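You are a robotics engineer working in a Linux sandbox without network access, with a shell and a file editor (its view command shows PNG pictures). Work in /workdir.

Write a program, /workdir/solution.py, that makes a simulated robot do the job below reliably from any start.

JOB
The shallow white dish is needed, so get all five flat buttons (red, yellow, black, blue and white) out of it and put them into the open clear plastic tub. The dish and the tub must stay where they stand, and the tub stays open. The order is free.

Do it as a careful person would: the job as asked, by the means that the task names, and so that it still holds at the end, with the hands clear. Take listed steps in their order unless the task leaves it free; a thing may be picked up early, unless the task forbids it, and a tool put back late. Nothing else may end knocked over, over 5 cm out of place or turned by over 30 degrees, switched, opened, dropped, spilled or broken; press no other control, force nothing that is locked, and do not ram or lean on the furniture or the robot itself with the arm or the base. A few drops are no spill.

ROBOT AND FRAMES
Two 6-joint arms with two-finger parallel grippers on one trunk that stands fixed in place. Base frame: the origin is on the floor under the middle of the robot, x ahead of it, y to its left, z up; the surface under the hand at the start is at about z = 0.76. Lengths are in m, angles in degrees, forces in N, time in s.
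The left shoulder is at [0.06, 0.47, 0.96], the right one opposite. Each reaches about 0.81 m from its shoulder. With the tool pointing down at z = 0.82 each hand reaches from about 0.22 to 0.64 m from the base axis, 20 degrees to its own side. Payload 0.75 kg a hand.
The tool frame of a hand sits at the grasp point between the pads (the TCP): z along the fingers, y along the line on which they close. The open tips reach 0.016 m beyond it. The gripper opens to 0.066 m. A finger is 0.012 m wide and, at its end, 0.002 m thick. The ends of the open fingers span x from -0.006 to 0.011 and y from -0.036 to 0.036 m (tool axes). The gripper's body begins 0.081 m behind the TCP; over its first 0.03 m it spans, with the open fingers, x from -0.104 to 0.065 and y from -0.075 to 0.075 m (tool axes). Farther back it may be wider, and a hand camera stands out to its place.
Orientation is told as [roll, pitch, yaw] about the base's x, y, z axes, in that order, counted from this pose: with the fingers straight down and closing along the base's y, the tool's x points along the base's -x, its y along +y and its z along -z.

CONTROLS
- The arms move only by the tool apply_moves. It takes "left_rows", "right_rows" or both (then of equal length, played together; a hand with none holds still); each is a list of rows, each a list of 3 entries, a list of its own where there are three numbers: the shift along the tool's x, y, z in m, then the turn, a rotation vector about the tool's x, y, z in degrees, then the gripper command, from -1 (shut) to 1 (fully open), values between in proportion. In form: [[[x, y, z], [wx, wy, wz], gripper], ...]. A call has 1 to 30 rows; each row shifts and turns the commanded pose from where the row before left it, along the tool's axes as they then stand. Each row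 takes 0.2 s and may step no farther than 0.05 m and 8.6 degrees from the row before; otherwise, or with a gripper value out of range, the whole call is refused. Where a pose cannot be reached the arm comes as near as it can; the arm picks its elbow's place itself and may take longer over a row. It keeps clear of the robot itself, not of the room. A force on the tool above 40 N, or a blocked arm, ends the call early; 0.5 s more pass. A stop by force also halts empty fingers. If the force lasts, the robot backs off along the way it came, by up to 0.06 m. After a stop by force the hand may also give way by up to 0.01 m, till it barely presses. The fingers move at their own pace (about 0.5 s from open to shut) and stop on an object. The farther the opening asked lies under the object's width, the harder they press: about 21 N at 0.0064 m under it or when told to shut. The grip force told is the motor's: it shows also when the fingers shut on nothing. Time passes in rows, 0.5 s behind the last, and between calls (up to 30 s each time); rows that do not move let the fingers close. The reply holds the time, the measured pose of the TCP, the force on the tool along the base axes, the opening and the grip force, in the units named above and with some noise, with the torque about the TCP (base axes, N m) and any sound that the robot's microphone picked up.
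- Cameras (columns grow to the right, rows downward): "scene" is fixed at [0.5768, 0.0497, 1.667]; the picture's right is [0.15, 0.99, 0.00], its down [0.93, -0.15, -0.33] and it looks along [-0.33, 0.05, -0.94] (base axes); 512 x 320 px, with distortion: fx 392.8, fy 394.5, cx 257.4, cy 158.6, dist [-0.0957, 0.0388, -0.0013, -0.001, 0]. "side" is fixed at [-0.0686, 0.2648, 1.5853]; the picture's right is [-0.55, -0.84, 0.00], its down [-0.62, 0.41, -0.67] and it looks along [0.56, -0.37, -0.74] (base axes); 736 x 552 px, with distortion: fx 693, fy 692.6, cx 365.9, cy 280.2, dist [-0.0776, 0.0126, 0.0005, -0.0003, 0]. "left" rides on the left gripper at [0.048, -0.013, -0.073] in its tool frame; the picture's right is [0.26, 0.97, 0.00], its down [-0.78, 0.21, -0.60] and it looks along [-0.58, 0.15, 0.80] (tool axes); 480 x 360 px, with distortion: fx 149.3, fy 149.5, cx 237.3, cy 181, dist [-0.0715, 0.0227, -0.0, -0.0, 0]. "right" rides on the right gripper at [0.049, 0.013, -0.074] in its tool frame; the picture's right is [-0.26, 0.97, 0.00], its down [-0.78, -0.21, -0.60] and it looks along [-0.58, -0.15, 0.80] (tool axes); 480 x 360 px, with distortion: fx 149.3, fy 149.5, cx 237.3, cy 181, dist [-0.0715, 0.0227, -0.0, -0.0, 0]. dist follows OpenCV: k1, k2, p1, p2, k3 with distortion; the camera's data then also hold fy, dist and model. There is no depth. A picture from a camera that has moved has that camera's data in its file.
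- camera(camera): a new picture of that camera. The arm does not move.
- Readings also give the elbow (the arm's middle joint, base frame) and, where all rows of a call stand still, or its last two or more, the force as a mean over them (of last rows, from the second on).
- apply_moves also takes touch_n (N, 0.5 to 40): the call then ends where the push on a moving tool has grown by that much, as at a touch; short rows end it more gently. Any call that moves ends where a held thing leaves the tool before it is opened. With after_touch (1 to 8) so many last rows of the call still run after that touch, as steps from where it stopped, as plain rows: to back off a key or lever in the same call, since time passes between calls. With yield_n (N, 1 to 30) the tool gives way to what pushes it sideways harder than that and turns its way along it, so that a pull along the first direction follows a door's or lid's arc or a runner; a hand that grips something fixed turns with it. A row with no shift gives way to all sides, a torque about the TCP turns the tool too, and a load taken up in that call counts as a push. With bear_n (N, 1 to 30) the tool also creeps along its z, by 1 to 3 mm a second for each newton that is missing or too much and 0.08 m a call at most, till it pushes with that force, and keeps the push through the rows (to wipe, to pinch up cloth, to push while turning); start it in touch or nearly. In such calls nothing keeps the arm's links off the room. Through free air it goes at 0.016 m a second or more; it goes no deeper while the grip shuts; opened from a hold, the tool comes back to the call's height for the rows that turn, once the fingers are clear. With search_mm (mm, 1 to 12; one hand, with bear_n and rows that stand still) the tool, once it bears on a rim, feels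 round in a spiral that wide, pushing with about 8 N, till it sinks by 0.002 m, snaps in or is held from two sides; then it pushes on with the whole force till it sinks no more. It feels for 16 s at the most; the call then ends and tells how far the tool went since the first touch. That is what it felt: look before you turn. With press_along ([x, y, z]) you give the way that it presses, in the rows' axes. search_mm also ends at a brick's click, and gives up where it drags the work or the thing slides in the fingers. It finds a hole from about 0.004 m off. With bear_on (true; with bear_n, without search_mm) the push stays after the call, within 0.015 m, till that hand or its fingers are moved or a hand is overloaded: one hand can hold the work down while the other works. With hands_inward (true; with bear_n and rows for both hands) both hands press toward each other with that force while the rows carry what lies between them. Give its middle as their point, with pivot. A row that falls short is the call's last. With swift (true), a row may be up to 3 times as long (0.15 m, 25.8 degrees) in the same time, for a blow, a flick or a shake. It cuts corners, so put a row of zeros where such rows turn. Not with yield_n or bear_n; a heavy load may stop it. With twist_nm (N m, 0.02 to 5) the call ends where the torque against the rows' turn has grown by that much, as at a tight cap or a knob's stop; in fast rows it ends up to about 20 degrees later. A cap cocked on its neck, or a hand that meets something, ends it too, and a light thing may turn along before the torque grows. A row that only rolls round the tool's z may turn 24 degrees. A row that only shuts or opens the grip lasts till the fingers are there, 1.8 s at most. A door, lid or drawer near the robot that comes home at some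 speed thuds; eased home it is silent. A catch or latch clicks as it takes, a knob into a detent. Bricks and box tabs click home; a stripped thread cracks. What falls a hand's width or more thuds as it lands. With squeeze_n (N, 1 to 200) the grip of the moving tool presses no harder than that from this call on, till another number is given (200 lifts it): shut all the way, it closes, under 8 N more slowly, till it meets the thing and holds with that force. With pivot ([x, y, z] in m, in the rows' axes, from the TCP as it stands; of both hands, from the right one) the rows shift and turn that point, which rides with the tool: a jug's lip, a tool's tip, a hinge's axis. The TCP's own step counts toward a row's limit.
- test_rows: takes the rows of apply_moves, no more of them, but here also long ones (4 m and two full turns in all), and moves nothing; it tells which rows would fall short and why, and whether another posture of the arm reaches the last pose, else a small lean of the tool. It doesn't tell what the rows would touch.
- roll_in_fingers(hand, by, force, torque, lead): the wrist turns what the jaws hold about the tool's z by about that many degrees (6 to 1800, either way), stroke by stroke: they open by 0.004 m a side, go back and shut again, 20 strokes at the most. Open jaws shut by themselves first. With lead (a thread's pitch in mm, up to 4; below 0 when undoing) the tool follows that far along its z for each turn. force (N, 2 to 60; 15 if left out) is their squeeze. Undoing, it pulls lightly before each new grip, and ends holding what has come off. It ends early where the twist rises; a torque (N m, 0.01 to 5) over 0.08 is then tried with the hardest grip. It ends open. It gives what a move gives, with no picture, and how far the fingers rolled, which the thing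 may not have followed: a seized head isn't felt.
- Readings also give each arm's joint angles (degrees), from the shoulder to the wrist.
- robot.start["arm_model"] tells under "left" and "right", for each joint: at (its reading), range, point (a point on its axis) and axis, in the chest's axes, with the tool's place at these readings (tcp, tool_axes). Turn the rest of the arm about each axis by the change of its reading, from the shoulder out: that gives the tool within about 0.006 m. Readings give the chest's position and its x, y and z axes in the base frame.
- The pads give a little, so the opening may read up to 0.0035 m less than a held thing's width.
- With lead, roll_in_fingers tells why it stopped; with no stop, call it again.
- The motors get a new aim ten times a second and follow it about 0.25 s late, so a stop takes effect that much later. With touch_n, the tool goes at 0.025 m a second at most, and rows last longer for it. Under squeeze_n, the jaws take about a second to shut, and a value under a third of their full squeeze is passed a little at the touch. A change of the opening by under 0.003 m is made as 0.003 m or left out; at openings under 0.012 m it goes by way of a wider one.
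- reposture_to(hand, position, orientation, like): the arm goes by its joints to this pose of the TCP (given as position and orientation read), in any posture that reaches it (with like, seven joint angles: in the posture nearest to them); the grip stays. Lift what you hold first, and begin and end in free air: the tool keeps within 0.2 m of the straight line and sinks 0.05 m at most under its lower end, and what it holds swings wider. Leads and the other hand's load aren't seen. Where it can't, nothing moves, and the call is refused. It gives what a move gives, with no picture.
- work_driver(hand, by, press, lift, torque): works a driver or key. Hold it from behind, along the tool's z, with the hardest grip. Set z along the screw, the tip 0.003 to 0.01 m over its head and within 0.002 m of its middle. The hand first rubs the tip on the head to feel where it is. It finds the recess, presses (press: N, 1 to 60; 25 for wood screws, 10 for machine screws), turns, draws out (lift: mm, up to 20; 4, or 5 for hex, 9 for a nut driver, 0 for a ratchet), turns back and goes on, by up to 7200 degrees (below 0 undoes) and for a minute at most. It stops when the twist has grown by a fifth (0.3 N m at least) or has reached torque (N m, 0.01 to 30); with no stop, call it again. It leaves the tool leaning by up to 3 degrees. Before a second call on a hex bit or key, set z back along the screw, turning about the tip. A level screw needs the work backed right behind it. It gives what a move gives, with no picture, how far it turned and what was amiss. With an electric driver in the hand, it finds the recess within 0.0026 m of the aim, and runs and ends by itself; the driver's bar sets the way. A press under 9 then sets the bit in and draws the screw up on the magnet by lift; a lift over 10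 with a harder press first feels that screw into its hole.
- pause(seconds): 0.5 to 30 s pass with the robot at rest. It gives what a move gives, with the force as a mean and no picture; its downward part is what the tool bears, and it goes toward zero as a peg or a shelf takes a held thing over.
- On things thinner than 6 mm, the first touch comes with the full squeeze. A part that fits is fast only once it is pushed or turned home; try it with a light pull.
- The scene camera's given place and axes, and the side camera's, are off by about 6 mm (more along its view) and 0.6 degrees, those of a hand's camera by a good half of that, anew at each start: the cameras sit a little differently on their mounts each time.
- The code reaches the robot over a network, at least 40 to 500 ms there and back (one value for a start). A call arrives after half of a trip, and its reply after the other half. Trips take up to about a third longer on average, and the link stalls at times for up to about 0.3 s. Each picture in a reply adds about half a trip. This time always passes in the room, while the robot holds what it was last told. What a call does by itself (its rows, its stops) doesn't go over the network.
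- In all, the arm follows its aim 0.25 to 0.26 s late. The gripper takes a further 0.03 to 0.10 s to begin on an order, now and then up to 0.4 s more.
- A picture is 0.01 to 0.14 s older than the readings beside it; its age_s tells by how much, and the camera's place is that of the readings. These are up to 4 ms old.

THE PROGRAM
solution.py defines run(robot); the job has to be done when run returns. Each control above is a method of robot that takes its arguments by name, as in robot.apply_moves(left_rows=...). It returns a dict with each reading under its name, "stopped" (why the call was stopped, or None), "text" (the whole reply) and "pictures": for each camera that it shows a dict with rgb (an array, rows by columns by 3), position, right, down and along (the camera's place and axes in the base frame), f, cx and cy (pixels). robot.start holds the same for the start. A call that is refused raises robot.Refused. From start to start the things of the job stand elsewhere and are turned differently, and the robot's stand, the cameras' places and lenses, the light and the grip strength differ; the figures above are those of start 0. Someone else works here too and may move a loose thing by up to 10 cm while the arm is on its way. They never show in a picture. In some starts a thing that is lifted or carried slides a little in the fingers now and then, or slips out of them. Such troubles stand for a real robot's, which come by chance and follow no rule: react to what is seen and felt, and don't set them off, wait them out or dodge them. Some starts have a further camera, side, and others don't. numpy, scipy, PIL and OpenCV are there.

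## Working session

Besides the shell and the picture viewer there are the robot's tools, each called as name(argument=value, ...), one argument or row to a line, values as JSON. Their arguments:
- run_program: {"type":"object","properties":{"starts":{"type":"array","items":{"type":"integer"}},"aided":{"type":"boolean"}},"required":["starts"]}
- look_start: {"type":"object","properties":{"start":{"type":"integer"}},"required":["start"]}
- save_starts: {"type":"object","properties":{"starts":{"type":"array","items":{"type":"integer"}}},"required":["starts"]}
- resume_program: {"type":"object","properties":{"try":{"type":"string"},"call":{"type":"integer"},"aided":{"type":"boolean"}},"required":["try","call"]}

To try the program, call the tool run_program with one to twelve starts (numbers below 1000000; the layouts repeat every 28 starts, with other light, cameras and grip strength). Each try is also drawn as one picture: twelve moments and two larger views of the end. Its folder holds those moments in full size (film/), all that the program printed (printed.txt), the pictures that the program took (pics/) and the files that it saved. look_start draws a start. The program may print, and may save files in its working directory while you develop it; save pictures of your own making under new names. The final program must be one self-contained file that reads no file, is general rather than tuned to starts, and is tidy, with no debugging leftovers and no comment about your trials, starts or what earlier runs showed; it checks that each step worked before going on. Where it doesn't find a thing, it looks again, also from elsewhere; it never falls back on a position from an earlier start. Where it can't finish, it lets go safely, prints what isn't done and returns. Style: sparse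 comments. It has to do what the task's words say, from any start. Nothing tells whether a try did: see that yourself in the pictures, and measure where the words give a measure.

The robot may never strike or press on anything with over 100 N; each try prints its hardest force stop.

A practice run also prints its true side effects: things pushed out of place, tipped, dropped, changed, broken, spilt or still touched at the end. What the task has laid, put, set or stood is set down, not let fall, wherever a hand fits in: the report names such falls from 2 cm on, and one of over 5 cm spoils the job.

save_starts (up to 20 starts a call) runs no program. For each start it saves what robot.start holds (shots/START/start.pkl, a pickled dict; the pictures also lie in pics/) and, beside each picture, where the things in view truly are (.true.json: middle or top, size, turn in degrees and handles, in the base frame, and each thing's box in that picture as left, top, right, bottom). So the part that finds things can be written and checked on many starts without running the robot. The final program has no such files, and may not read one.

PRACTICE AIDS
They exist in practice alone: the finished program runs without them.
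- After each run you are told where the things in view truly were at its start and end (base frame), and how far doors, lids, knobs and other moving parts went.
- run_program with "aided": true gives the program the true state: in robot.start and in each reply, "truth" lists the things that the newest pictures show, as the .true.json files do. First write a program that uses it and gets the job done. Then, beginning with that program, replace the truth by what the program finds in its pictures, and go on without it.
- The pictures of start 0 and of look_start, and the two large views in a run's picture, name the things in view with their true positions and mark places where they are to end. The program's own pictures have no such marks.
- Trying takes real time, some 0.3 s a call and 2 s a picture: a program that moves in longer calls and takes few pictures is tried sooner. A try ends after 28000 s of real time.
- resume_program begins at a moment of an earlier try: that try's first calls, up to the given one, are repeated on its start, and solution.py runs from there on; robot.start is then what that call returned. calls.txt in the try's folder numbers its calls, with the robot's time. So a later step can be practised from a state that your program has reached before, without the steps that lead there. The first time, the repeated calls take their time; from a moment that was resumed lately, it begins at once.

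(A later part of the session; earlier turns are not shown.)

```bash
cd /workdir; cat src/e_*.py src/t_debug.py; cat build.sh dev/summ.sh dev/ed.py
```

```text
class Job:
    """Keeps track of the dish, the tub and the buttons, in the frame of the fixed cameras."""

    def __init__(self, robot):
        self.robot = robot
        self.arms = []
        self.arms += [Arm(robot, name, self.arms) for name in ("right", "left")]
        self.cameras = [name for name in ("scene", "side") if name in robot.start["pictures"]]
        self.dish = self.tub = self.overview = None
        self.lying, self.done, self.unfound, self.dismissed = {}, set(), set(), []
        self.poor_views = set()
        self.failed = {(arm, colour): [] for arm in self.arms for colour in COLOURS}

    def missing(self):
        held = {arm.load.colour for arm in self.arms if arm.holds()}
        return set(COLOURS) - self.done - set(self.lying) - held

    def in_dish(self, xy):
        return ground(xy, self.dish) > TABLE

    def in_tub(self, xy):
        return self.tub.distance(xy) < -0.012

    def park(self, working=None):
        for arm in self.arms:
            goal = tool_pose([0.28, 0.40 * arm.side, 1.0], 0)
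            for _ in range(3):
                if arm is working or norm(arm.position - goal[:3, 3]) < 0.04 or arm.travel(goal):
                    break

    def view(self, arm, xy, roll=0.0):
        self.park(arm)
        pose = tool_pose(at_height(xy, TRAVEL), arm.bearing(xy) + roll)
        return arm.travel(arm.within_reach(pose), None if arm.holds() else EASY_GAP)

    def nearest_arm(self, xy):
        return min(self.arms, key=lambda arm: norm(xy - arm.shoulder[:2]) + arm.holds())

    def fixed_shots(self):
        for camera in self.cameras:
            picture = self.robot.camera(camera=camera)["pictures"][camera]
            yield Shot(picture, camera_pose(picture))

    def hand_shots(self):
        for xy in SWEEP:
            arm = self.nearest_arm(xy)
            self.view(arm, xy)
            yield arm.shot()

    def survey(self):
        """Find the dish and the tub afresh."""
        self.park()
        dish = tub = None
        for shot in chain(self.fixed_shots(), self.hand_shots()):
            if not dish:
                dish, self.overview = find_dish(shot, *WORKSPACE), shot
            tub = tub or (dish and find_tub(shot, *WORKSPACE, dish))
            if tub:
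                self.follow(dish)
                self.tub = tub
                return True
        return False

    def check_tub(self, shot, view, slack=np.inf):
        """The tub as the shot shows it, or None after a new survey. A view that missed an unmoved tub is let off."""
        known, tub = self.tub, confirm_tub(shot, self.tub)
        if tub and norm(tub.xy - known.xy) < slack:
            return tub
        if view in self.poor_views:
            return known
        if self.survey() and norm(self.tub.xy - known.xy) < 0.012:
            self.poor_views.add(view)
        return None

    def follow(self, dish):
        for button in self.lying.values():
            if self.in_dish(button.xy):
                button.xy = button.xy + dish.xy - self.dish.xy
        self.dish = dish

    def recognise(self, found):
        """The surest button of each colour. One that glare bleaches on the table is known by its place."""
        for button in found:
            known = min(self.lying.values(), key=lambda old: old.distance(button.xy), default=None)
            if (button.colour in ("white", "black") and button.score > LIKELY and known
                    and known.distance(button.xy) < 0.025
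                    and not any(self.in_dish(xy) or self.in_tub(xy) for xy in (known.xy, button.xy))):
                button.colour = known.colour
        return {button.colour: button for button in found}

    def look(self, arm, centre, half=0.06):
        """Note what the hand's camera shows round the centre; returns the buttons outside the tub."""
        shot, high, tub = arm.shot(), arm.position[2] > TUB_RIM, None
        if self.in_dish(centre):
            dish = high and find_dish(shot, self.dish.xy, 0.12)
            if dish:
                arm.sight(shot, dish)
                self.follow(dish)
            centre = self.dish.xy
        elif high and self.tub.distance(centre) < 0.03:
            tub = confirm_tub(shot, self.tub)
            if tub:
                arm.sight(shot, tub)
                self.tub = tub
        seen, matches = {}, len(arm.matches)
        for colour, button in self.recognise(find_buttons(shot, centre, half, self.dish)).items():
            before = self.lying.get(colour)
            if self.in_tub(button.xy):
                if tub and not (before and self.in_dish(before.xy)):
                    self.done.add(colour)
                    self.lying.pop(colour, None)
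            elif self.in_dish(button.xy) or colour in self.missing() or (before and before.distance(button.xy) < 0.06):
                self.lying[colour] = seen[colour] = button
                if shot.shows(button) > 0.95:
                    arm.sight(shot, button)
                    if before and before.sighting[:1] == (arm,):
                        arm.compare(before.sighting, button.sighting)
        if arm.anchor and len(arm.matches) > matches:
            self.refit(arm)
        return seen

    def refit(self, arm):
        arm.calibrate()
        for thing in (self.dish, *self.lying.values()):
            if thing.sighting[:1] == (arm,):
                thing.xy = arm.locate(thing.sighting, arm.error)

    def dismiss(self, colour):
        if colour in self.lying:
            self.dismissed.append(self.lying.pop(colour))

    def take_hints(self, shot, centre, half, colours, least=0.0):
        """Note buttons seen from afar. Where a hand has looked in vain, only a clear sighting counts again."""
        for button in find_buttons(shot, centre, half, self.dish):
            visits = sum(old.distance(button.xy) < 0.003 for old in self.dismissed)
            if (button.colour in colours and button.score > least and not self.in_tub(button.xy)
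                    and visits < (4 if button.score > SURE else 1)):
                self.lying[button.colour] = button

    def search(self):
        """Look for the buttons that aren't accounted for, until one turns up."""
        self.park()
        missing = self.missing()
        for shot in self.fixed_shots():
            self.take_hints(shot, *WORKSPACE, missing)
            if self.missing() != missing:
                return
        for roll in (0, 1.4):
            for xy in (self.dish.xy, self.tub.xy, *SWEEP):
                arm = self.nearest_arm(xy)
                self.view(arm, xy, -roll * arm.side)
                self.look(arm, xy, 0.1)
                self.take_hints(arm.shot(), xy, 0.2, self.missing(), SURE)
                if self.missing() != missing:
                    return
        self.unfound = missing

    def calibrate(self, arm, colour, twist):
        """Look at the same things from several sides to learn how the hand and its camera truly lie."""
        xy, surveyed, views = self.lying[colour].xy, (self.dish.xy, self.tub.xy), []
        xy = self.dish.xy if self.in_dish(xy) else xy
        for roll, aside in ((twist, 0), (-1.1, 0.03), (1.1, -0.03), (twist, 0)):
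            self.view(arm, xy + aside * heading(arm.bearing(xy) + np.pi / 2), roll)
            views.append({c: button.xy for c, button in self.look(arm, xy, 0.07).items()})
            if not views[0]:
                break
        if not any(colour in seen for seen in views):
            self.dismiss(colour)
        drift = [norm(place - views[-1][c]) for c, place in views[0].items() if c in views[-1]]
        if not drift or np.median(drift) > 0.004 or len(arm.matches) < 2:
            arm.matches.clear()
            return False
        arm.calibrate()
        for place in sorted(surveyed, key=lambda place: norm(place - arm.shoulder[:2])):
            if not any(thing.sighting[:1] == (arm,) for thing in (self.dish, self.tub)):
                self.view(arm, place)
                self.look(arm, place)
        sightings = self.dish.sighting, self.tub.sighting
        if not self.survey():
            return False
        for sighting, place, thing in zip(sightings, surveyed, (self.dish, self.tub)):
            if sighting[:1] == (arm,) and norm(thing.xy - place) < 0.005:
                arm.anchor = sighting, thing.xy
                self.refit(arm)
                return True
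        return False

    def plan(self, arm, colour):
        others = [button for button in self.lying.values() if button.colour != colour]
        return plan_grasp(arm, self.lying[colour].xy, self.dish, self.tub, others, self.failed[arm, colour])

    def withdraw(self, arm):
        if arm.position[2] < SKIM - 0.015:
            arm.lift(over(arm.pose, SKIM - arm.position[2], self.tub))

    def line_up(self, arm, colour):
        """Come down over the button look by look; returns the pose to grasp it in, or None."""
        height, unseen = 0, 0
        for _ in range(9):
            plan = self.plan(arm, colour)
            if plan is None:
                return None
            _, pose, opening = plan
            aimed, xy = lined_up(arm.pose, over(pose, height, self.tub)), self.lying[colour].xy
            if height == LOW and aimed and opening == arm.opening and norm(pose[:2, 3] - arm.position[:2]) < 0.003:
                return pose
            if aimed and height in (HOVER, LOW):
                height = LOW
                arrived = arm.move(over(pose, height, self.tub), step=0.02, opening=opening)
            else:
                height = HOVER if height else TRAVEL - pose[2, 3]
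                self.withdraw(arm)
                arrived = arm.travel(over(pose, height, self.tub), opening, self.tub)
            if not arrived:
                return None
            doubtful = height > HOVER and self.lying[colour].score < SURE
            unseen = 0 if colour in self.look(arm, xy) else unseen + 1 + doubtful
            if unseen > 1 or colour not in self.lying:
                self.dismiss(colour)
                return None
            if height <= HOVER and self.lying[colour].distance(xy) > 0.004:
                return None
            if height == HOVER and not self.check_tub(next(self.fixed_shots()), (arm, "past the arm"), 0.012):
                return None
        return None

    def topple(self, arm):
        """Tip over a button that the fingers have caught on edge, so that it lies flat once they open."""
        raised = shifted(arm.pose, [0, 0, 0.015])
        tipped = [raised @ frame(rotation([angle, 0, 0]), 0) for angle in np.radians([-22, 22])]
        rooms = [clear_of_tub(carry(pose, housing()), self.tub) + 0.02 * arm.reaches(pose) for pose in tipped]
        arm.move(raised, tipped[np.argmax(rooms)], step=0.005)

    def pick(self, arm, colour):
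        """True once the hand holds the button clear of the ground."""
        pose = self.line_up(arm, colour)
        if pose is None:
            self.withdraw(arm)
            return False
        for thing in (self.dish, *self.lying.values()):
            thing.sighting = ()
        arm.load, opening = self.lying[colour], arm.opening
        if not arm.touch_down(pose):
            self.withdraw(arm)
            return False
        touch = arm.joints, arm.gap, ground(arm.load.xy, self.dish)
        arm.grip(0)
        if arm.holds():
            self.withdraw(arm)
        elif 0.002 < arm.gap < 0.006:
            self.topple(arm)
        if not arm.holds():
            arm.grip(opening)
            self.withdraw(arm)
            return False
        del self.lying[colour]
        self.done.discard(colour)
        arm.touches.append(touch)
        arm.calibrate()
        return True

    def deliver(self, arm):
        """Let the held button go deep inside the tub and see that it has stayed there."""
        tub = None
        for _ in range(4):
            pose, fall = plan_release(arm, self.tub)
            above = arm.within_reach(at_level(pose, TRAVEL))
            if fall > WORST_FALL:
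                return
            if tub and lined_up(arm.pose, above):
                break
            tub = arm.travel(above) and arm.holds() and self.check_tub(arm.shot(), (arm, "from the hand"))
            if not tub:
                return
            change = tub.distance(self.tub.xy + turned(TUB.outline(16)[0], self.tub.yaw))
            self.tub = tub
            if np.abs(change).max() < 0.002:
                break
        else:
            return
        released = arm.move(above, pose, step=0.015) and arm.holds()
        place = arm.position[:2]
        if released:
            arm.grip(EASY_GAP)
        arm.lift(at_level(arm.pose, TRAVEL))
        if not arm.holds():
            self.look(arm, tub.xy)
            if released and (self.tub is not tub or self.survey()) and self.in_tub(place):
                self.done.add(arm.load.colour)

    def handover_spot(self):
        """A bare spot of the table that both hands reach well, or None."""
        places = grid(np.array([0.33, 0.0]), (0.16, 0.2), 0.002)
        room = np.min([bare_table(self.overview, places, self.dish),
                       *(thing.distance(places) for thing in (self.dish, *self.lying.values()))], 0)
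        stretch = np.max([norm(places - arm.shoulder[:2]) for arm in self.arms], 0)
        score = (2 + np.minimum(room / 0.05, 1) + np.minimum(self.tub.distance(places) / 0.11, 1)
                 - 8 * np.maximum(stretch - REACH + 0.015, 0) - 0.5 * stretch)
        score[(room < 0.022) | (self.tub.distance(places) < 0.045)] = 0
        spots = []
        for i, j in peaks(score, 15, 0)[:5]:
            plans = [plan_grasp(arm, places[i, j], self.dish, self.tub, self.lying.values()) for arm in self.arms]
            if all(plans):
                spots.append((score[i, j] + min(plan[0] for plan in plans), places[i, j]))
        return max(spots, key=lambda spot: spot[0])[1] if spots else None

    def set_down(self, arm, xy):
        plan = None if xy is None else plan_grasp(arm, xy, self.dish, self.tub, self.lying.values())
        if plan is None or not arm.travel(over(plan[1], HOVER, self.tub), tub=self.tub):
            return
        if arm.holds() and arm.touch_down(plan[1]) and arm.holds():
            arm.grip(EASY_GAP)
            self.lying[arm.load.colour] = Thing(BUTTON, xy, ground(xy, self.dish), score=1, colour=arm.load.colour)
        self.withdraw(arm)
        if not arm.holds():
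            self.look(arm, xy)

    def delivers(self, arm):
        falls = {each: plan_release(each, self.tub)[1] for each in self.arms}
        return falls[arm] <= max(GOOD_FALL, min(falls.values()))

    def choose(self):
        """The arm and the button to go on with; buttons on the table come first."""
        scores = {}
        for arm in self.arms:
            direct = self.delivers(arm)
            for colour, button in self.lying.items():
                plan = self.plan(arm, colour)
                if plan:
                    bonus = direct * (0.25 if self.in_dish(button.xy) else 2)
                    scores[arm, colour] = plan[0] + bonus - 0.4 * len(self.failed[arm, colour])
        return max(scores, key=scores.get, default=None)

    def step(self):
        """Take one button one stage further; False when there is nothing left to try."""
        arm = next((arm for arm in self.arms if arm.holds()), None)
        if arm is None:
            if not self.lying and not self.missing():
                self.take_hints(self.overview, self.dish.xy, DISH_FLAT, COLOURS, LIKELY)
            missing = self.missing()
            if missing and (not self.lying or missing != self.unfound):
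                self.search()
            choice = self.choose()
            if choice is None:
                return self.missing() != missing
            arm, colour = choice
            failed = self.failed[arm, colour]
            self.park(arm)
            ready = arm.anchor or self.calibrate(arm, colour, 0.5 * np.sin(2 * len(failed)))
            if not (ready and colour in self.lying and self.pick(arm, colour)):
                failed.append(yaw_and_lean(arm.pose)[0])
                return True
            for each in self.arms:
                self.failed[each, colour].clear()
        self.park(arm)
        if self.delivers(arm):
            self.deliver(arm)
        else:
            self.set_down(arm, self.handover_spot())
        return True

    def finish(self):
        for arm in self.arms:
            if arm.holds():
                self.park(arm)
                self.set_down(arm, arm.load.xy)
            if arm.opening == 0:
                arm.grip(EASY_GAP)
        self.park()
        left = [colour for colour in COLOURS if colour not in self.done or colour in self.lying]
        print(f"Not done: no {', '.join(left)} button confirmed in the tub." if left else "All buttons are in the tub.")

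    def run(self):
        most, idle = 0, 0
        while idle < 12:
            try:
                if not (self.survey() and self.step()):
                    break
            except self.robot.Refused as refusal:
                print(f"A move was refused: {refusal}")
            most, idle = (len(self.done), 0) if len(self.done) > most else (most, idle + 1)
        self.finish()


def run(robot):
    Job(robot).run()


import pickle, time
_T0 = time.time()
_LOG = open("log.txt", "w"); _SHOTS = []; _T = {}
def _p(*a): print(*a, file=_LOG, flush=True)
def _f(v, k=1000): return np.round(np.asarray(v, float) * k, 1).tolist()
def _wrap(cls, name, show):
    fn = getattr(cls, name)
    def inner(self, *a, **k):
        r = fn(self, *a, **k)
        text = show(self, r, *a, **k)
        if text != '' or name == 'look': _p(f"[{_T.get('t', 0):.0f} c{_T.get('n', 0)}] {name}", text)
        return r
    setattr(cls, name, inner)
_SEEN = {}
def _watch(T):
    for t in T or []:
        if t['name'] in ('button dish', 'plastic tub'):
            c = np.array(t['centre'])
            if t['name'] not in _SEEN or norm(c - _SEEN[t['name']]) > 0.0018:
                _SEEN[t['name']] = c; _p(f"[{_T.get('t', 0):.0f} c{_T.get('n', 0)}] ==== TRUE", t['name'], _f(c), t['yaw'], t['tilt'])
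class _Robot:
    def __init__(s, r): s.r = r; s.start = r.start; s.Refused = r.Refused; _watch(r.start.get('truth'))
    def apply_moves(s, **k):
        o = s.r.apply_moves(**k); _T['t'] = o['time']; _T['n'] = _T.get('n', 0) + 1; _T['o'] = o; [_p(f"[{_T['t']:.0f} c{_T['n']}] ==== SHORT", v) for q, v in o.items() if 'out of reach' in q]; return o
    def camera(s, **k):
        o = s.r.camera(**k); _T['n'] = _T.get('n', 0) + 1; _T['pic'] = o['pictures'][k['camera']]; _T['truth'] = o.get('truth'); _watch(_T['truth']); return o
_wrap(Arm, "move", lambda a, r, *g, **k: f"{a.name[0]} to {_f(g[-1][:3, 3])} yaw {np.degrees(yaw_and_lean(g[-1])[0]):.0f} lean {np.degrees(norm(yaw_and_lean(g[-1])[1])):.0f} err {_f(a.position - g[-1][:3, 3])} rot {_f(turn_of(a.pose[:3, :3] @ g[-1][:3, :3].T), 57.3)} gap {a.gap * 1000:.1f} F {_T['o'][a.name + '_force']} {'' if r else '==== FAIL'} {(_T['o']['stopped'] or '')[:70]}")
_wrap(Arm, "play", lambda a, r, g: f"{len(g)} z {_f(a.position)}" if len(g) == 1 else '')
_wrap(Arm, "grip", lambda a, r, *g, **k: f"{a.name[0]} gap {a.gap * 1000:.1f} at {_f(a.position)} {_T['o'][a.name + '_grasp_force']} F {_T['o'][a.name + '_force']} {_T['o']['stopped'] or ''}")
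_wrap(Arm, "calibrate", lambda a, r: f"{a.name[0]} n{len(a.matches)} j {_f(a.error[:6], 57.3)} s {_f(a.error[6:12])} {_f(a.error[12:], 57.3)} rms {np.sqrt(np.mean([(a.locate(x, a.error) - a.locate(y, a.error)) ** 2 for x, y in a.matches])) * 1000:.2f}")
def _shot(a, r):
    _SHOTS.append(dict(hand=a.name, joints=a.joints, gap=a.gap, error=a.error, pic=_T['pic'], truth=_T['truth'], n=_T['n'])); return len(_SHOTS) - 1
_wrap(Arm, "shot", _shot)
_wrap(Job, "check_tub", lambda j, r, s, v, *a: f"{v[1]} {_f(r.xy)} {r.score:.2f} {r.scale:.3f} {'==== BLIND' if r is j.tub else ''}" if r else "==== NOTUB")
_wrap(Job, "look", lambda j, r, *a, **k: " ".join(f"{c}{_f(b.xy)}{b.score:.2f}" for c, b in r.items()))
_wrap(Job, "survey", lambda j, r: f"{r} dish {j.dish and _f(j.dish.xy)} tub {j.tub and _f(j.tub.xy)} {j.tub and round(j.tub.score, 2)} cpu {time.process_time():.0f} wall {time.time() - _T0:.0f}")
for _n in ("pick", "deliver", "set_down", "calibrate"):
    _wrap(Job, _n, lambda j, r, a, *b: f"==== {a.name} {b} -> {r} tub {_f(j.tub.xy)} {j.tub.score:.2f} {j.tub.scale:.3f} done {sorted(j.done)} lying {sorted(j.lying)} holds {a.holds()}")
_wrap(Job, "search", lambda j, r: f"==== lying {[(c, _f(b.xy)) for c, b in j.lying.items()]} done {sorted(j.done)}")
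_wrap(Job, "dismiss", lambda j, r, c: f"==== {c}")
_wrap(Arm, "touch_down", lambda a, r, g: f"==== {r} lean {np.degrees(norm(yaw_and_lean(g)[1])):.0f} gap {a.gap * 1000:.0f} at {_f(a.position - g[:3, 3])} F {_T['o'][a.name + '_force']}")
_run = run
def run(robot):
    try:
        _run(_Robot(robot))
    finally:
        pickle.dump(dict(start=robot.start, shots=_SHOTS), open("shots.pkl", "wb"))
#!/bin/bash
cd /workdir; cat src/[a-s]_*.py > solution.py; for f in "$@"; do cat src/t_$f.py >> solution.py; done; python -m py_compile solution.py
#!/bin/bash
# usage: summ.sh RUN  (one line of events per start)
for d in /workdir/runs/$1_start*; do echo -n "${d##*start}: "; grep '====' $d/log.txt | sed -E -e 's/.*touch_down ==== (.).* lean ([0-9]+) gap.* at \[(.*), (.*), (.*)\] F.*/\1\2:\5/' -e 's/.*pick ==== (.).*-> True.*/P\1/; s/.*pick ==== (.)[a-z]* \(.([a-z]*).*-> False.*/MISS\1-\2/' -e 's/.*deliver ==== .*holds False/D/; s/.*deliver ==== .*/NODELIVER/; s/.*set_down ==== .*holds False/S/; s/.*set_down.*/NOSET/' -e 's/.*calibrate ==== (.).*-> True.*/c\1/; s/.*calibrate ====.*/NOCAL/; s/.*search ====.*/search/; s/.*dismiss ==== (.*)/DISMISS-\1/' -e 's/.*==== (BLIND|NOTUB|SHORT).*/\1/' -e 's/.*TRUE button dish \[([-0-9]*).0, ([-0-9]*).0.*/dish(\1,\2)/; s/.*TRUE plastic tub \[([-0-9]*).0, ([-0-9]*).0.*/tub(\1,\2)/; s/.*FAIL.*left the tool.*/SLIP/; s/.*FAIL.*stopped.*/STOP/; s/.*FAIL.*/HELD/' | tr '\n' ' '; echo; done
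def sub(f,a,b,n=1):
    f='/workdir/src/'+{'a':'a_base.py','b':'b_see.py','c':'c_body.py','d':'d_arm.py','e':'e_job.py','t':'t_debug.py'}[f]
    s=open(f).read(); assert s.count(a)==n,(f,a,s.count(a)); open(f,'w').write(s.replace(a,b))
```

```bash
cd /workdir; ls runs/046_start19 runs/046_start19/film; tail -30 runs/046_start19/printed.txt; tail -12 runs/046_start19/calls.txt
```

```text
runs/046_start19:
calls.txt
film
film.png
log.txt
pics
printed.txt
shots.pkl
solution.py

runs/046_start19/film:
00_0s.png
01_6s.png
02_15s.png
03_31s.png
04_39s.png
05_46s.png
06_57s.png
07_68s.png
08_81s.png
09_90s.png
10_105s.png
11_114s.png
    ~~~~~~~~~~~~~~^^
  File "solution.py", line 1089, in run
    self.finish()
    ~~~~~~~~~~~^^
  File "solution.py", line 1076, in finish
    self.park()
    ~~~~~~~~~^^
  File "solution.py", line 735, in park
    if arm is working or norm(arm.position - goal[:3, 3]) < 0.04 or arm.travel(goal):
                                                                    ~~~~~~~~~~^^^^^^
  File "solution.py", line 634, in travel
    if not self.move(*way, opening=opening):
           ~~~~~~~~~^^^^^^^^^^^^^^^^^^^^^^^
  File "solution.py", line 1104, in inner
    r = fn(self, *a, **k)
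  File "solution.py", line 578, in move
    if not self.play(aims + aims[-1:]):
           ~~~~~~~~~^^^^^^^^^^^^^^^^^^
  File "solution.py", line 1104, in inner
    r = fn(self, *a, **k)
  File "solution.py", line 599, in play
    reply = self.robot.apply_moves(**{f"{self.name}_rows": rows[first:first + 30]}, squeeze_n=self.squeeze)
  File "solution.py", line 1119, in apply_moves
    o = s.r.apply_moves(**k); _T['t'] = o['time']; _T['n'] = _T.get('n', 0) + 1; _T['o'] = o; [_p(f"[{_T['t']:.0f} c{_T['n']}] ==== SHORT", v) for q, v in o.items() if 'out of reach' in q]; return o
    return self._answer()
           ~~~~~~~~~~~~^^
Refused: row 6 steps farther than a row can; nothing moved
46 90.3 s apply_moves
47 90.6 s camera
48 93.6 s apply_moves
49 93.9 s camera
50 98.4 s apply_moves
51 98.7 s camera
52 101.9 s apply_moves
53 102.1 s camera
54 104.6 s apply_moves
55 104.8 s camera
56 109.1 s apply_moves
57 109.4 s camera
```

```bash
cd /workdir; dev/summ.sh 046; head -8 runs/046_start19/printed.txt
```

```text
115: tub(318,-183) dish(380,0) search cr T0:0.8 HELD Pr D NOTUB MISSr-white BLIND T0:-0.0 Pr D BLIND T0:0.1 Pr dish(382,0) D BLIND T0:0.4 SLIP MISSr-black dish(380,-2) cl T0:-3.1 HELD Pl HELD NOSET T0:0.2 dish(383,-4) S T0:0.6 Pr D BLIND T0:0.1 Pr SLIP D search dish(384,-1) BLIND T30:0.6 Pr D 
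14: tub(416,-81) dish(430,150) search cl T0:-0.2 Pl T0:-0.1 dish(432,147) S tub(423,-146) NOCAL cr T0:-0.3 Pr D T0:-0.1 Pl T0:-0.0 S T0:0.1 Pr D T0:0.1 Pl T0:-0.2 dish(434,145) S T0:0.1 Pr D T0:-0.0 Pl T0:0.1 S T0:0.0 Pr D T0:-0.0 Pl T0:1.3 dish(436,145) S T0:-0.0 Pr D 
148: tub(414,-219) dish(380,0) search cr T0:-2.4 HELD Pr dish(386,2) D T0:-0.3 Pr D T0:0.2 HELD Pr SLIP D T10:0.1 HELD Pr D T0:0.0 HELD Pr dish(391,4) D 
162: tub(356,-131) dish(380,150) search cl T0:-1.9 Pl T0:1.4 dish(381,147) S tub(320,-86) NOCAL T15:1.1 Pl D T0:-0.5 Pl dish(383,147) D T0:0.0 Pl tub(322,-89) D T0:-0.1 Pl SLIP D dish(385,147) search T0:0.0 Pl D T0:-0.2 Pl dish(387,149) D 
182: tub(416,-81) dish(430,150) search cl T0:-3.7 Pl T0:-0.3 dish(432,147) S cr T0:-2.4 SLIP MISSr-blue T0:-3.1 Pr D T0:-0.5 Pl T5:-0.2 dish(432,143) S T5:-0.5 Pr D T0:0.4 Pl SLIP S search T0:-0.2 Pl T0:-0.4 dish(434,143) S T0:-0.2 HELD Pr D T0:-0.4 Pl SLIP S search T0:-0.1 Pl SLIP S search T10:-0.1 Pr D T0:-0.0 Pl T5:-0.4 S T5:-0.1 HELD Pr D 
19: tub(454,-102) dish(480,200) search cl T0:3.0 Pl T0:-0.1 dish(485,195) S tub(377,-61) 
205: tub(442,-102) dish(430,50) search cl T0:-4.6 Pl T0:0.1 dish(428,46) S cr T0:-1.6 Pr D T0:-0.6 Pl T0:-0.4 dish(426,47) S T0:-0.1 Pr D T10:-0.1 Pl T0:-0.5 S T0:0.1 Pr D MISSl-black T0:-0.1 Pl T0:-0.9 dish(423,46) S T0:-0.2 Pr D T20:-0.8 Pl T0:-0.3 dish(425,46) S T0:-0.1 Pr D 
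208: tub(325,-90) dish(380,100) search cl T0:-2.0 Pl D T0:0.1 Pl D T0:-0.1 Pl dish(381,98) D T0:-0.0 HELD Pl dish(380,102) D T0:-0.4 HELD Pl D 
212: tub(366,-107) dish(380,100) search cl T0:2.9 Pl SLIP S dish(382,100) search cr T5:-0.2 Pr D T0:-0.2 HELD Pl T0:0.2 dish(384,100) S HELD MISSr-blue T0:0.0 HELD Pr D T0:0.3 Pl T0:0.2 S T0:0.0 HELD Pr D T5:-0.1 Pl T0:0.5 S T0:0.0 Pr D T0:-0.2 Pl T0:0.2 dish(386,101) S T0:0.2 Pr D 
9: tub(442,-102) dish(430,50) search cl T0:1.6 Pl T0:1.1 S cr T0:0.5 Pr D DISMISS-white MISSl-white search T10:-0.3 Pl T0:0.1 dish(431,48) S T0:0.2 Pr D T0:0.1 Pl T0:0.4 S T0:-0.0 Pr SLIP D search T20:-0.7 Pr D T5:-0.5 HELD Pl T0:-0.6 dish(432,46) S T0:0.2 Pr D T20:-0.6 Pl T0:0.5 S T0:0.1 Pr D 
A move was refused: row 6 steps farther than a row can; nothing moved
A move was refused: row 6 steps farther than a row can; nothing moved
A move was refused: row 6 steps farther than a row can; nothing moved
A move was refused: row 6 steps farther than a row can; nothing moved
A move was refused: row 6 steps farther than a row can; nothing moved
A move was refused: row 6 steps farther than a row can; nothing moved
A move was refused: row 6 steps farther than a row can; nothing moved
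A move was refused: row 6 steps farther than a row can; nothing moved
```

View /workdir/runs/046_start19/film.png

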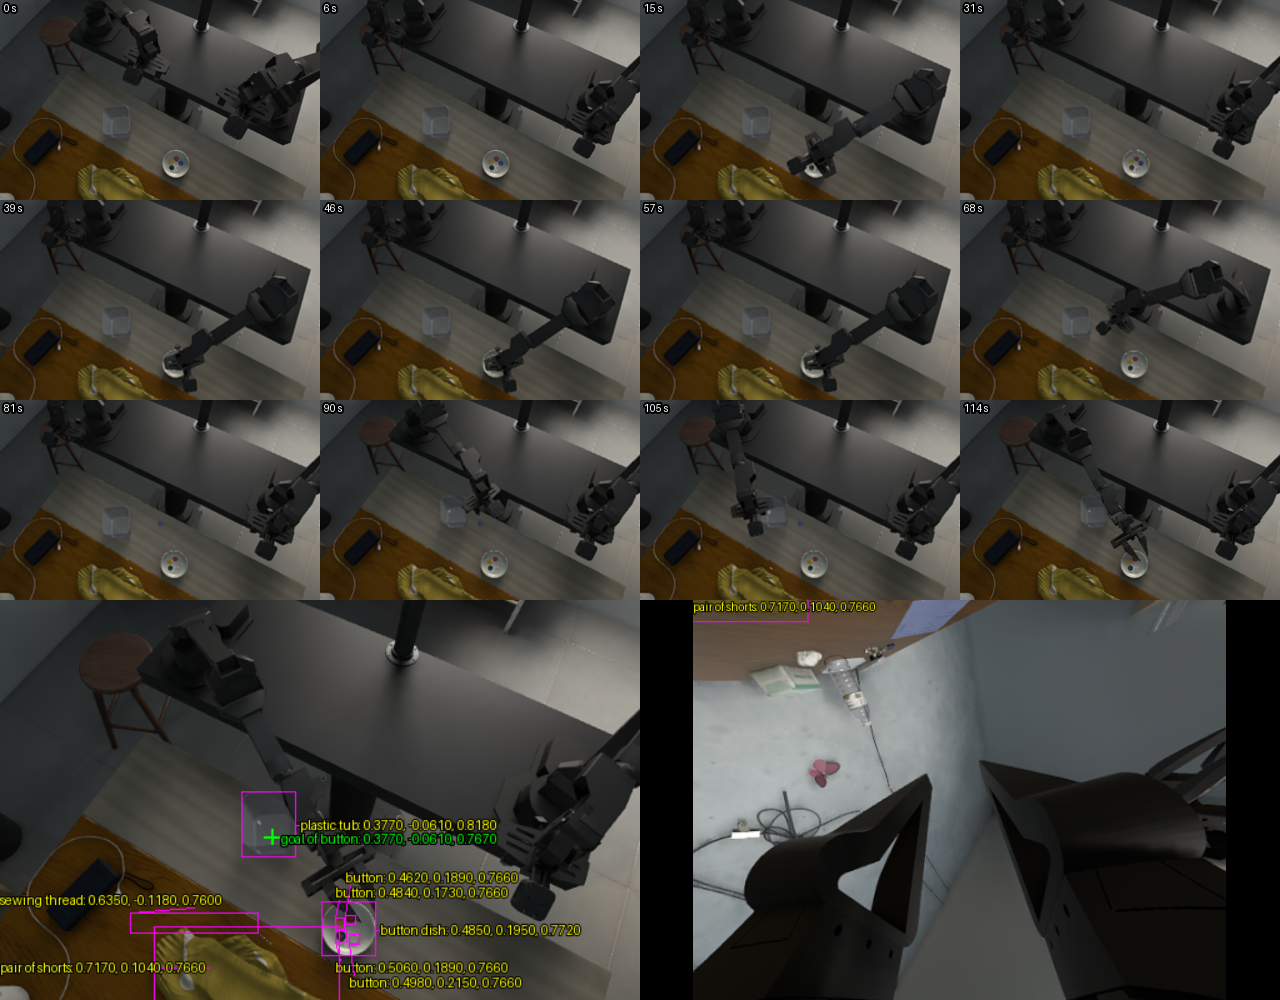

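```bash
cd /workdir; for s in 182 115 212 148 162 9; do echo "== $s"; grep -n -B9 -A0 'left the tool' runs/046_start$s/log.txt | grep -E 'grip|move|touch_down' | cut -c1-230; done
```

```text
== 182
119-[151 c82] touch_down ==== True lean 0 gap 34 at [1.1, -0.9, -2.4] F [2.8, 6.6, 7.8]
120-[154 c83] grip r gap 21.1 at [307.4, 32.9, 773.4] 7.7 F [3.4, 7.0, 6.4] 
121:[156 c84] move r to [307.4, 32.9, 825.0] yaw 105 lean 0 err [-1.1, -1.4, -3.9] rot [-0.3, 0.3, -0.2] gap 7.7 F [-3.0, -6.4, -1.0] ==== FAIL stopped in row 6 (right hand): the held thing left the tool; the comma
258-[333 c181] move l to [430.2, 125.6, 782.5] yaw -113 lean 0 err [0.3, 0.2, -1.4] rot [0.1, -0.0, -0.0] gap 34.0 F [-14.6, 13.4, 1.8]  
262-[337 c184] touch_down ==== True lean 0 gap 25 at [0.8, 0.4, 0.4] F [-7.1, 5.0, 2.2]
263-[339 c185] grip l gap 20.9 at [431.2, 125.4, 780.3] 8.3 F [-1.5, 1.1, 3.5] 
264-[340 c186] move l to [431.2, 125.4, 825.0] yaw -113 lean 0 err [0.2, -0.2, -3.7] rot [0.2, 0.2, 0.0] gap 21.1 F [-2.2, 2.6, -8.9]  
267:[347 c187] move l to [300.8, 27.6, 825.0] yaw -172 lean 5 err [62.3, 46.8, -0.3] rot [-1.8, 2.1, 27.9] gap 0.0 F [0.1, 1.4, 0.6] ==== FAIL stopped in row 6 (left hand): the held thing left the tool; the comman
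366-[478 c257] touch_down ==== True lean 0 gap 26 at [-1.1, 1.2, -0.4] F [1.2, -2.7, 5.5]
367-[480 c258] grip l gap 21.1 at [455.6, 141.7, 779.6] 9.2 F [4.9, -6.3, 8.0] 
368-[481 c259] move l to [455.6, 141.7, 825.0] yaw -37 lean 0 err [-0.4, 1.2, -3.2] rot [0.5, 0.3, 0.3] gap 21.1 F [-1.2, 0.1, -9.1]  
371:[489 c260] move l to [299.5, 32.0, 825.0] yaw 180 lean 0 err [83.7, 59.7, -1.0] rot [0.4, -0.2, 76.2] gap 0.0 F [0.4, 0.2, 0.4] ==== FAIL stopped in row 11 (left hand): the held thing left the tool; the comma
394-[517 c276] touch_down ==== True lean 0 gap 24 at [-0.5, -0.0, -0.1] F [5.5, -6.8, 7.9]
395-[519 c277] grip l gap 21.2 at [428.3, 136.7, 780.0] 7.3 F [5.8, -6.1, 7.7] 
396-[521 c278] move l to [428.3, 136.7, 825.0] yaw -75 lean 0 err [-1.1, 1.6, -4.8] rot [0.5, 0.6, 0.0] gap 21.2 F [-2.2, 1.4, -8.9]  
399:[530 c279] move l to [299.7, 31.0, 927.0] yaw 158 lean 0 err [19.6, 16.5, -0.2] rot [0.2, -0.4, 17.6] gap 0.0 F [5.8, -7.8, 4.1] ==== FAIL stopped in row 19 (left hand): the held thing left the tool; the comma
== 115
157-[180 c103] move r to [397.3, -6.4, 789.0] yaw 142 lean 0 err [-1.2, -0.1, -1.3] rot [-0.4, 0.2, 0.1] gap 30.0 F [-1.0, -1.1, 4.7]  
158-[182 c104] move r to [397.3, -6.4, 789.0] yaw 142 lean 0 err [0.0, -0.9, -5.2] rot [-0.1, 0.1, 0.0] gap 30.0 F [10.2, 15.4, -4.9]  
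159-[183 c105] move r to [397.3, -7.2, 782.5] yaw 143 lean 0 err [-0.5, -0.9, -2.3] rot [-0.2, 0.1, -0.0] gap 30.0 F [-7.8, -9.5, 4.0]  
163-[186 c108] touch_down ==== True lean 0 gap 24 at [0.2, -1.2, 0.4] F [-16.7, -23.1, 3.1]
164-[187 c109] grip r gap 21.1 at [397.8, -7.6, 780.3] 7.0 F [-1.4, 1.1, 4.9] 
165:[189 c110] move r to [397.8, -7.6, 825.0] yaw 143 lean 1 err [2.7, 1.0, 0.8] rot [-0.2, -0.2, -0.2] gap 0.0 F [10.6, 12.9, 2.3] ==== FAIL stopped in row 5 (right hand): the held thing left the tool; the comma
297-[350 c202] touch_down ==== True lean 0 gap 25 at [1.8, 0.4, 0.1] F [-12.0, -17.1, 5.5]
298-[352 c203] grip r gap 21.1 at [406.7, -12.9, 779.9] 7.5 F [12.3, 18.7, 8.6] 
299-[353 c204] move r to [406.7, -12.9, 825.0] yaw -15 lean 1 err [2.1, 1.8, 2.3] rot [0.2, -0.2, 0.2] gap 21.1 F [-3.2, -3.3, -8.3]  
302:[359 c205] move r to [317.3, -165.1, 927.0] yaw 75 lean 0 err [11.4, 19.2, -2.1] rot [0.0, -0.2, -12.2] gap 0.0 F [-0.2, -1.6, -0.5] ==== FAIL stopped in row 15 (right hand): the held thing left the tool; the comm
== 212
45-[48 c29] touch_down ==== True lean 0 gap 34 at [0.0, -1.2, 2.9] F [-13.8, 12.8, 3.7]
46-[51 c30] grip l gap 21.0 at [392.0, 114.4, 782.8] 5.7 F [-0.3, 1.9, 5.9] 
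47-[52 c31] move l to [392.0, 114.4, 825.0] yaw -38 lean 0 err [-0.2, 1.2, -7.2] rot [0.7, 0.9, -0.0] gap 21.0 F [-1.8, 1.6, -8.3]  
50:[60 c32] move l to [249.7, 33.0, 825.0] yaw -158 lean 0 err [53.2, 32.0, -0.6] rot [0.4, -0.1, 46.6] gap 0.0 F [-4.1, 7.5, -2.1] ==== FAIL stopped in row 11 (left hand): the held thing left the tool; the comma
== 148
123-[134 c82] touch_down ==== True lean 0 gap 25 at [-1.2, -0.8, 0.2] F [1.1, 2.6, 5.7]
124-[136 c83] grip r gap 21.1 at [388.9, 4.3, 780.2] 6.4 F [-3.0, -4.7, 4.9] 
125-[138 c84] move r to [388.9, 4.3, 825.0] yaw 143 lean 1 err [-1.6, -1.9, -8.1] rot [-0.9, 0.8, -0.1] gap 21.1 F [0.0, -1.7, -8.3] ==== FAIL 
128-[143 c85] move r to [418.3, -207.7, 927.0] yaw 9 lean 0 err [-2.5, 0.1, -5.5] rot [-0.1, 0.5, -0.2] gap 21.1 F [16.6, 13.1, -0.6]  
131:[146 c87] move r to [418.3, -207.7, 801.0] yaw 9 lean 0 err [-0.9, -1.2, 22.1] rot [-0.0, 0.3, 0.3] gap 0.0 F [-8.6, -6.0, -0.6] ==== FAIL stopped in row 9 (right hand): the held thing left the tool; the comma
== 162
222-[352 c154] move l to [382.6, 123.4, 782.5] yaw -113 lean 0 err [-0.8, 1.7, -1.9] rot [0.1, 0.1, 0.0] gap 34.2 F [-1.0, -1.0, 4.8]  
226-[355 c157] touch_down ==== True lean 0 gap 26 at [-0.5, 1.1, -0.1] F [-7.2, 6.4, 5.5]
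227-[357 c158] grip l gap 21.0 at [382.3, 125.3, 779.9] 7.4 F [-0.7, 0.5, 6.1] 
228-[359 c159] move l to [382.3, 125.3, 825.0] yaw -113 lean 0 err [1.5, 0.3, 0.4] rot [0.2, -0.1, 0.2] gap 21.0 F [-1.3, 1.9, -9.0]  
231:[363 c160] move l to [326.3, -82.2, 927.0] yaw 60 lean 16 err [43.4, 158.5, 0.0] rot [15.6, -17.7, -130.7] gap 0.0 F [6.7, -6.8, 2.9] ==== FAIL stopped in row 9 (left hand): the held thing left the tool; the comman
== 9
277-[333 c191] touch_down ==== True lean 0 gap 24 at [-0.2, -1.3, -0.0] F [5.6, 7.4, 9.3]
278-[335 c192] grip r gap 21.1 at [292.6, 0.9, 776.0] 6.6 F [-1.3, -1.7, 6.2] 
279-[337 c193] move r to [292.6, 0.9, 825.0] yaw 68 lean 0 err [-0.7, -1.0, -2.3] rot [-0.4, 0.2, -0.2] gap 20.9 F [-0.8, -3.5, -8.4]  
282:[340 c194] move r to [454.0, -88.0, 927.0] yaw 37 lean 2 err [-70.7, 38.2, -6.5] rot [-1.7, 1.3, 13.3] gap 2.9 F [15.6, 22.7, 2.8] ==== FAIL stopped in row 8 (right hand): the held thing left the tool; the comma
```

```bash
cd /workdir; for r in $(ls runs | cut -d_ -f1 | sort -u); do n=$(ls -d runs/${r}_start* | wc -l); p=$(cat runs/${r}_start*/printed.txt 2>/dev/null | grep -c 'left the tool'); k=$(cat runs/${r}_start*/log.txt 2>/dev/null | grep -c 'pick ====.*-> True'); echo "$r starts=$n slips=$p picks=$k  $(grep -l 'left the tool' runs/${r}_start*/printed.txt 2>/dev/null | sed -E 's/.*start([0-9]+).*/\1/' | tr '\n' ' ')"; done
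```

```text
003 starts=1 slips=0 picks=0  
004 starts=4 slips=0 picks=0  
005 starts=1 slips=0 picks=0  
006 starts=2 slips=0 picks=0  
007 starts=3 slips=0 picks=0  
008 starts=12 slips=0 picks=0  
009 starts=2 slips=0 picks=0  
010 starts=2 slips=0 picks=15  
011 starts=6 slips=0 picks=52  
012 starts=8 slips=0 picks=0  
013 starts=12 slips=0 picks=84  
014 starts=12 slips=0 picks=86  
015 starts=12 slips=0 picks=90  
016 starts=1 slips=0 picks=0  
017 starts=1 slips=0 picks=0  
018 starts=1 slips=0 picks=0  
019 starts=12 slips=0 picks=84  
020 starts=3 slips=0 picks=0  
021 starts=1 slips=0 picks=0  
022 starts=1 slips=0 picks=0  
023 starts=1 slips=0 picks=0  
024 starts=12 slips=0 picks=96  
025 starts=12 slips=0 picks=0  
026 starts=10 slips=0 picks=85  
027 starts=1 slips=0 picks=1  
028 starts=12 slips=3 picks=110  182 
029 starts=1 slips=0 picks=1  
030 starts=8 slips=1 picks=35  7 
031 starts=8 slips=1 picks=33  19 
032 starts=12 slips=2 picks=0  205 212 
033 starts=1 slips=0 picks=0  
034 starts=1 slips=0 picks=0  
035 starts=1 slips=0 picks=0  
036 starts=1 slips=0 picks=0  
037 starts=1 slips=0 picks=0  
038 starts=1 slips=0 picks=0  
039 starts=1 slips=0 picks=0  
040 starts=1 slips=0 picks=0  
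041 starts=1 slips=0 picks=0  
042 starts=1 slips=0 picks=0  
043 starts=1 slips=0 picks=0  
044 starts=1 slips=0 picks=0  
045 starts=1 slips=0 picks=0  
046 starts=10 slips=10 picks=78  115 148 162 182 212 9 
```

```bash
cd /workdir; for r in 010 011 013 014 015 019 024 026 028 030 031 046; do echo -n "$r: "; for d in runs/${r}_start*; do s=${d##*start}; n=$(grep -c 'left the tool' $d/log.txt); k=$(grep -c 'pick ====.*-> True' $d/log.txt); echo -n "$s:$n/$k "; done; echo; done; diff src_v6/d_arm.py src/d_arm.py; diff src_v6/e_job.py src/e_job.py; diff src_v6/a_base.py src/a_base.py
```

```text
010: 1:1/10 3:0/5 
011: 0:3/10 11:0/10 12:0/8 2:0/9 7:1/5 9:1/10 
013: 0:0/5 10:0/10 11:0/5 12:0/4 14:0/6 20:0/5 21:0/10 27:0/10 4:0/5 45:0/4 5:0/6 9:4/14 
014: 0:0/5 12:0/5 13:2/6 14:0/10 15:0/5 19:0/10 22:0/10 26:0/5 3:0/5 45:0/10 5:0/5 9:0/10 
015: 13:1/10 16:2/6 23:0/10 24:0/5 31:0/7 33:0/5 41:0/5 57:0/10 62:0/10 66:0/9 74:0/8 80:0/5 
019: 101:0/10 16:0/10 31:0/6 74:0/5 84:0/5 85:0/10 86:0/8 88:0/5 91:0/5 92:0/5 93:0/10 95:0/5 
024: 112:0/5 113:0/10 115:1/7 116:0/5 119:0/5 121:0/10 123:0/5 126:0/10 131:0/10 135:0/10 139:0/9 86:0/10 
026: 146:0/10 148:0/5 156:0/9 158:0/7 162:1/9 164:0/5 165:0/10 170:0/10 174:0/10 177:0/10 
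028: 169:0/10 178:0/9 182:3/10 184:0/6 185:0/10 187:0/10 190:0/6 191:0/10 193:0/10 195:0/9 198:0/10 202:0/10 
030: 0:0/3 10:0/5 13:0/4 17:0/6 2:0/4 22:0/4 3:0/4 7:1/5 
031: 0:0/4 10:0/4 17:0/4 19:1/5 25:0/4 3:0/4 5:0/4 7:0/4 
046: 115:2/7 14:0/10 148:1/5 162:1/7 182:4/12 19:0/1 205:0/10 208:0/5 212:1/10 9:1/11 
22c22
<         self.opening, self.load = FULL_GAP, None
---
>         self.opening, self.squeeze, self.load = FULL_GAP, GRASP_SQUEEZE, None
140c140
<             reply = self.robot.apply_moves(**{f"{self.name}_rows": rows[first:first + 30]})
---
>             reply = self.robot.apply_moves(**{f"{self.name}_rows": rows[first:first + 30]}, squeeze_n=self.squeeze)
160,161c160,163
<         self.opening = opening
<         return self.play([self.aim] * 3)
---
>         self.opening, self.squeeze = opening, GRASP_SQUEEZE
>         self.play([self.aim] * 3)
>         if self.holds():
>             self.squeeze = CARRY_SQUEEZE
252c252
<         elif 0.001 < arm.gap < 0.006:
---
>         elif 0.002 < arm.gap < 0.006:
19a20,21
> # A button is held by its thin rim only, so a hard squeeze slowly wrings it out of the fingertips.
> GRASP_SQUEEZE, CARRY_SQUEEZE = 8, 5
```

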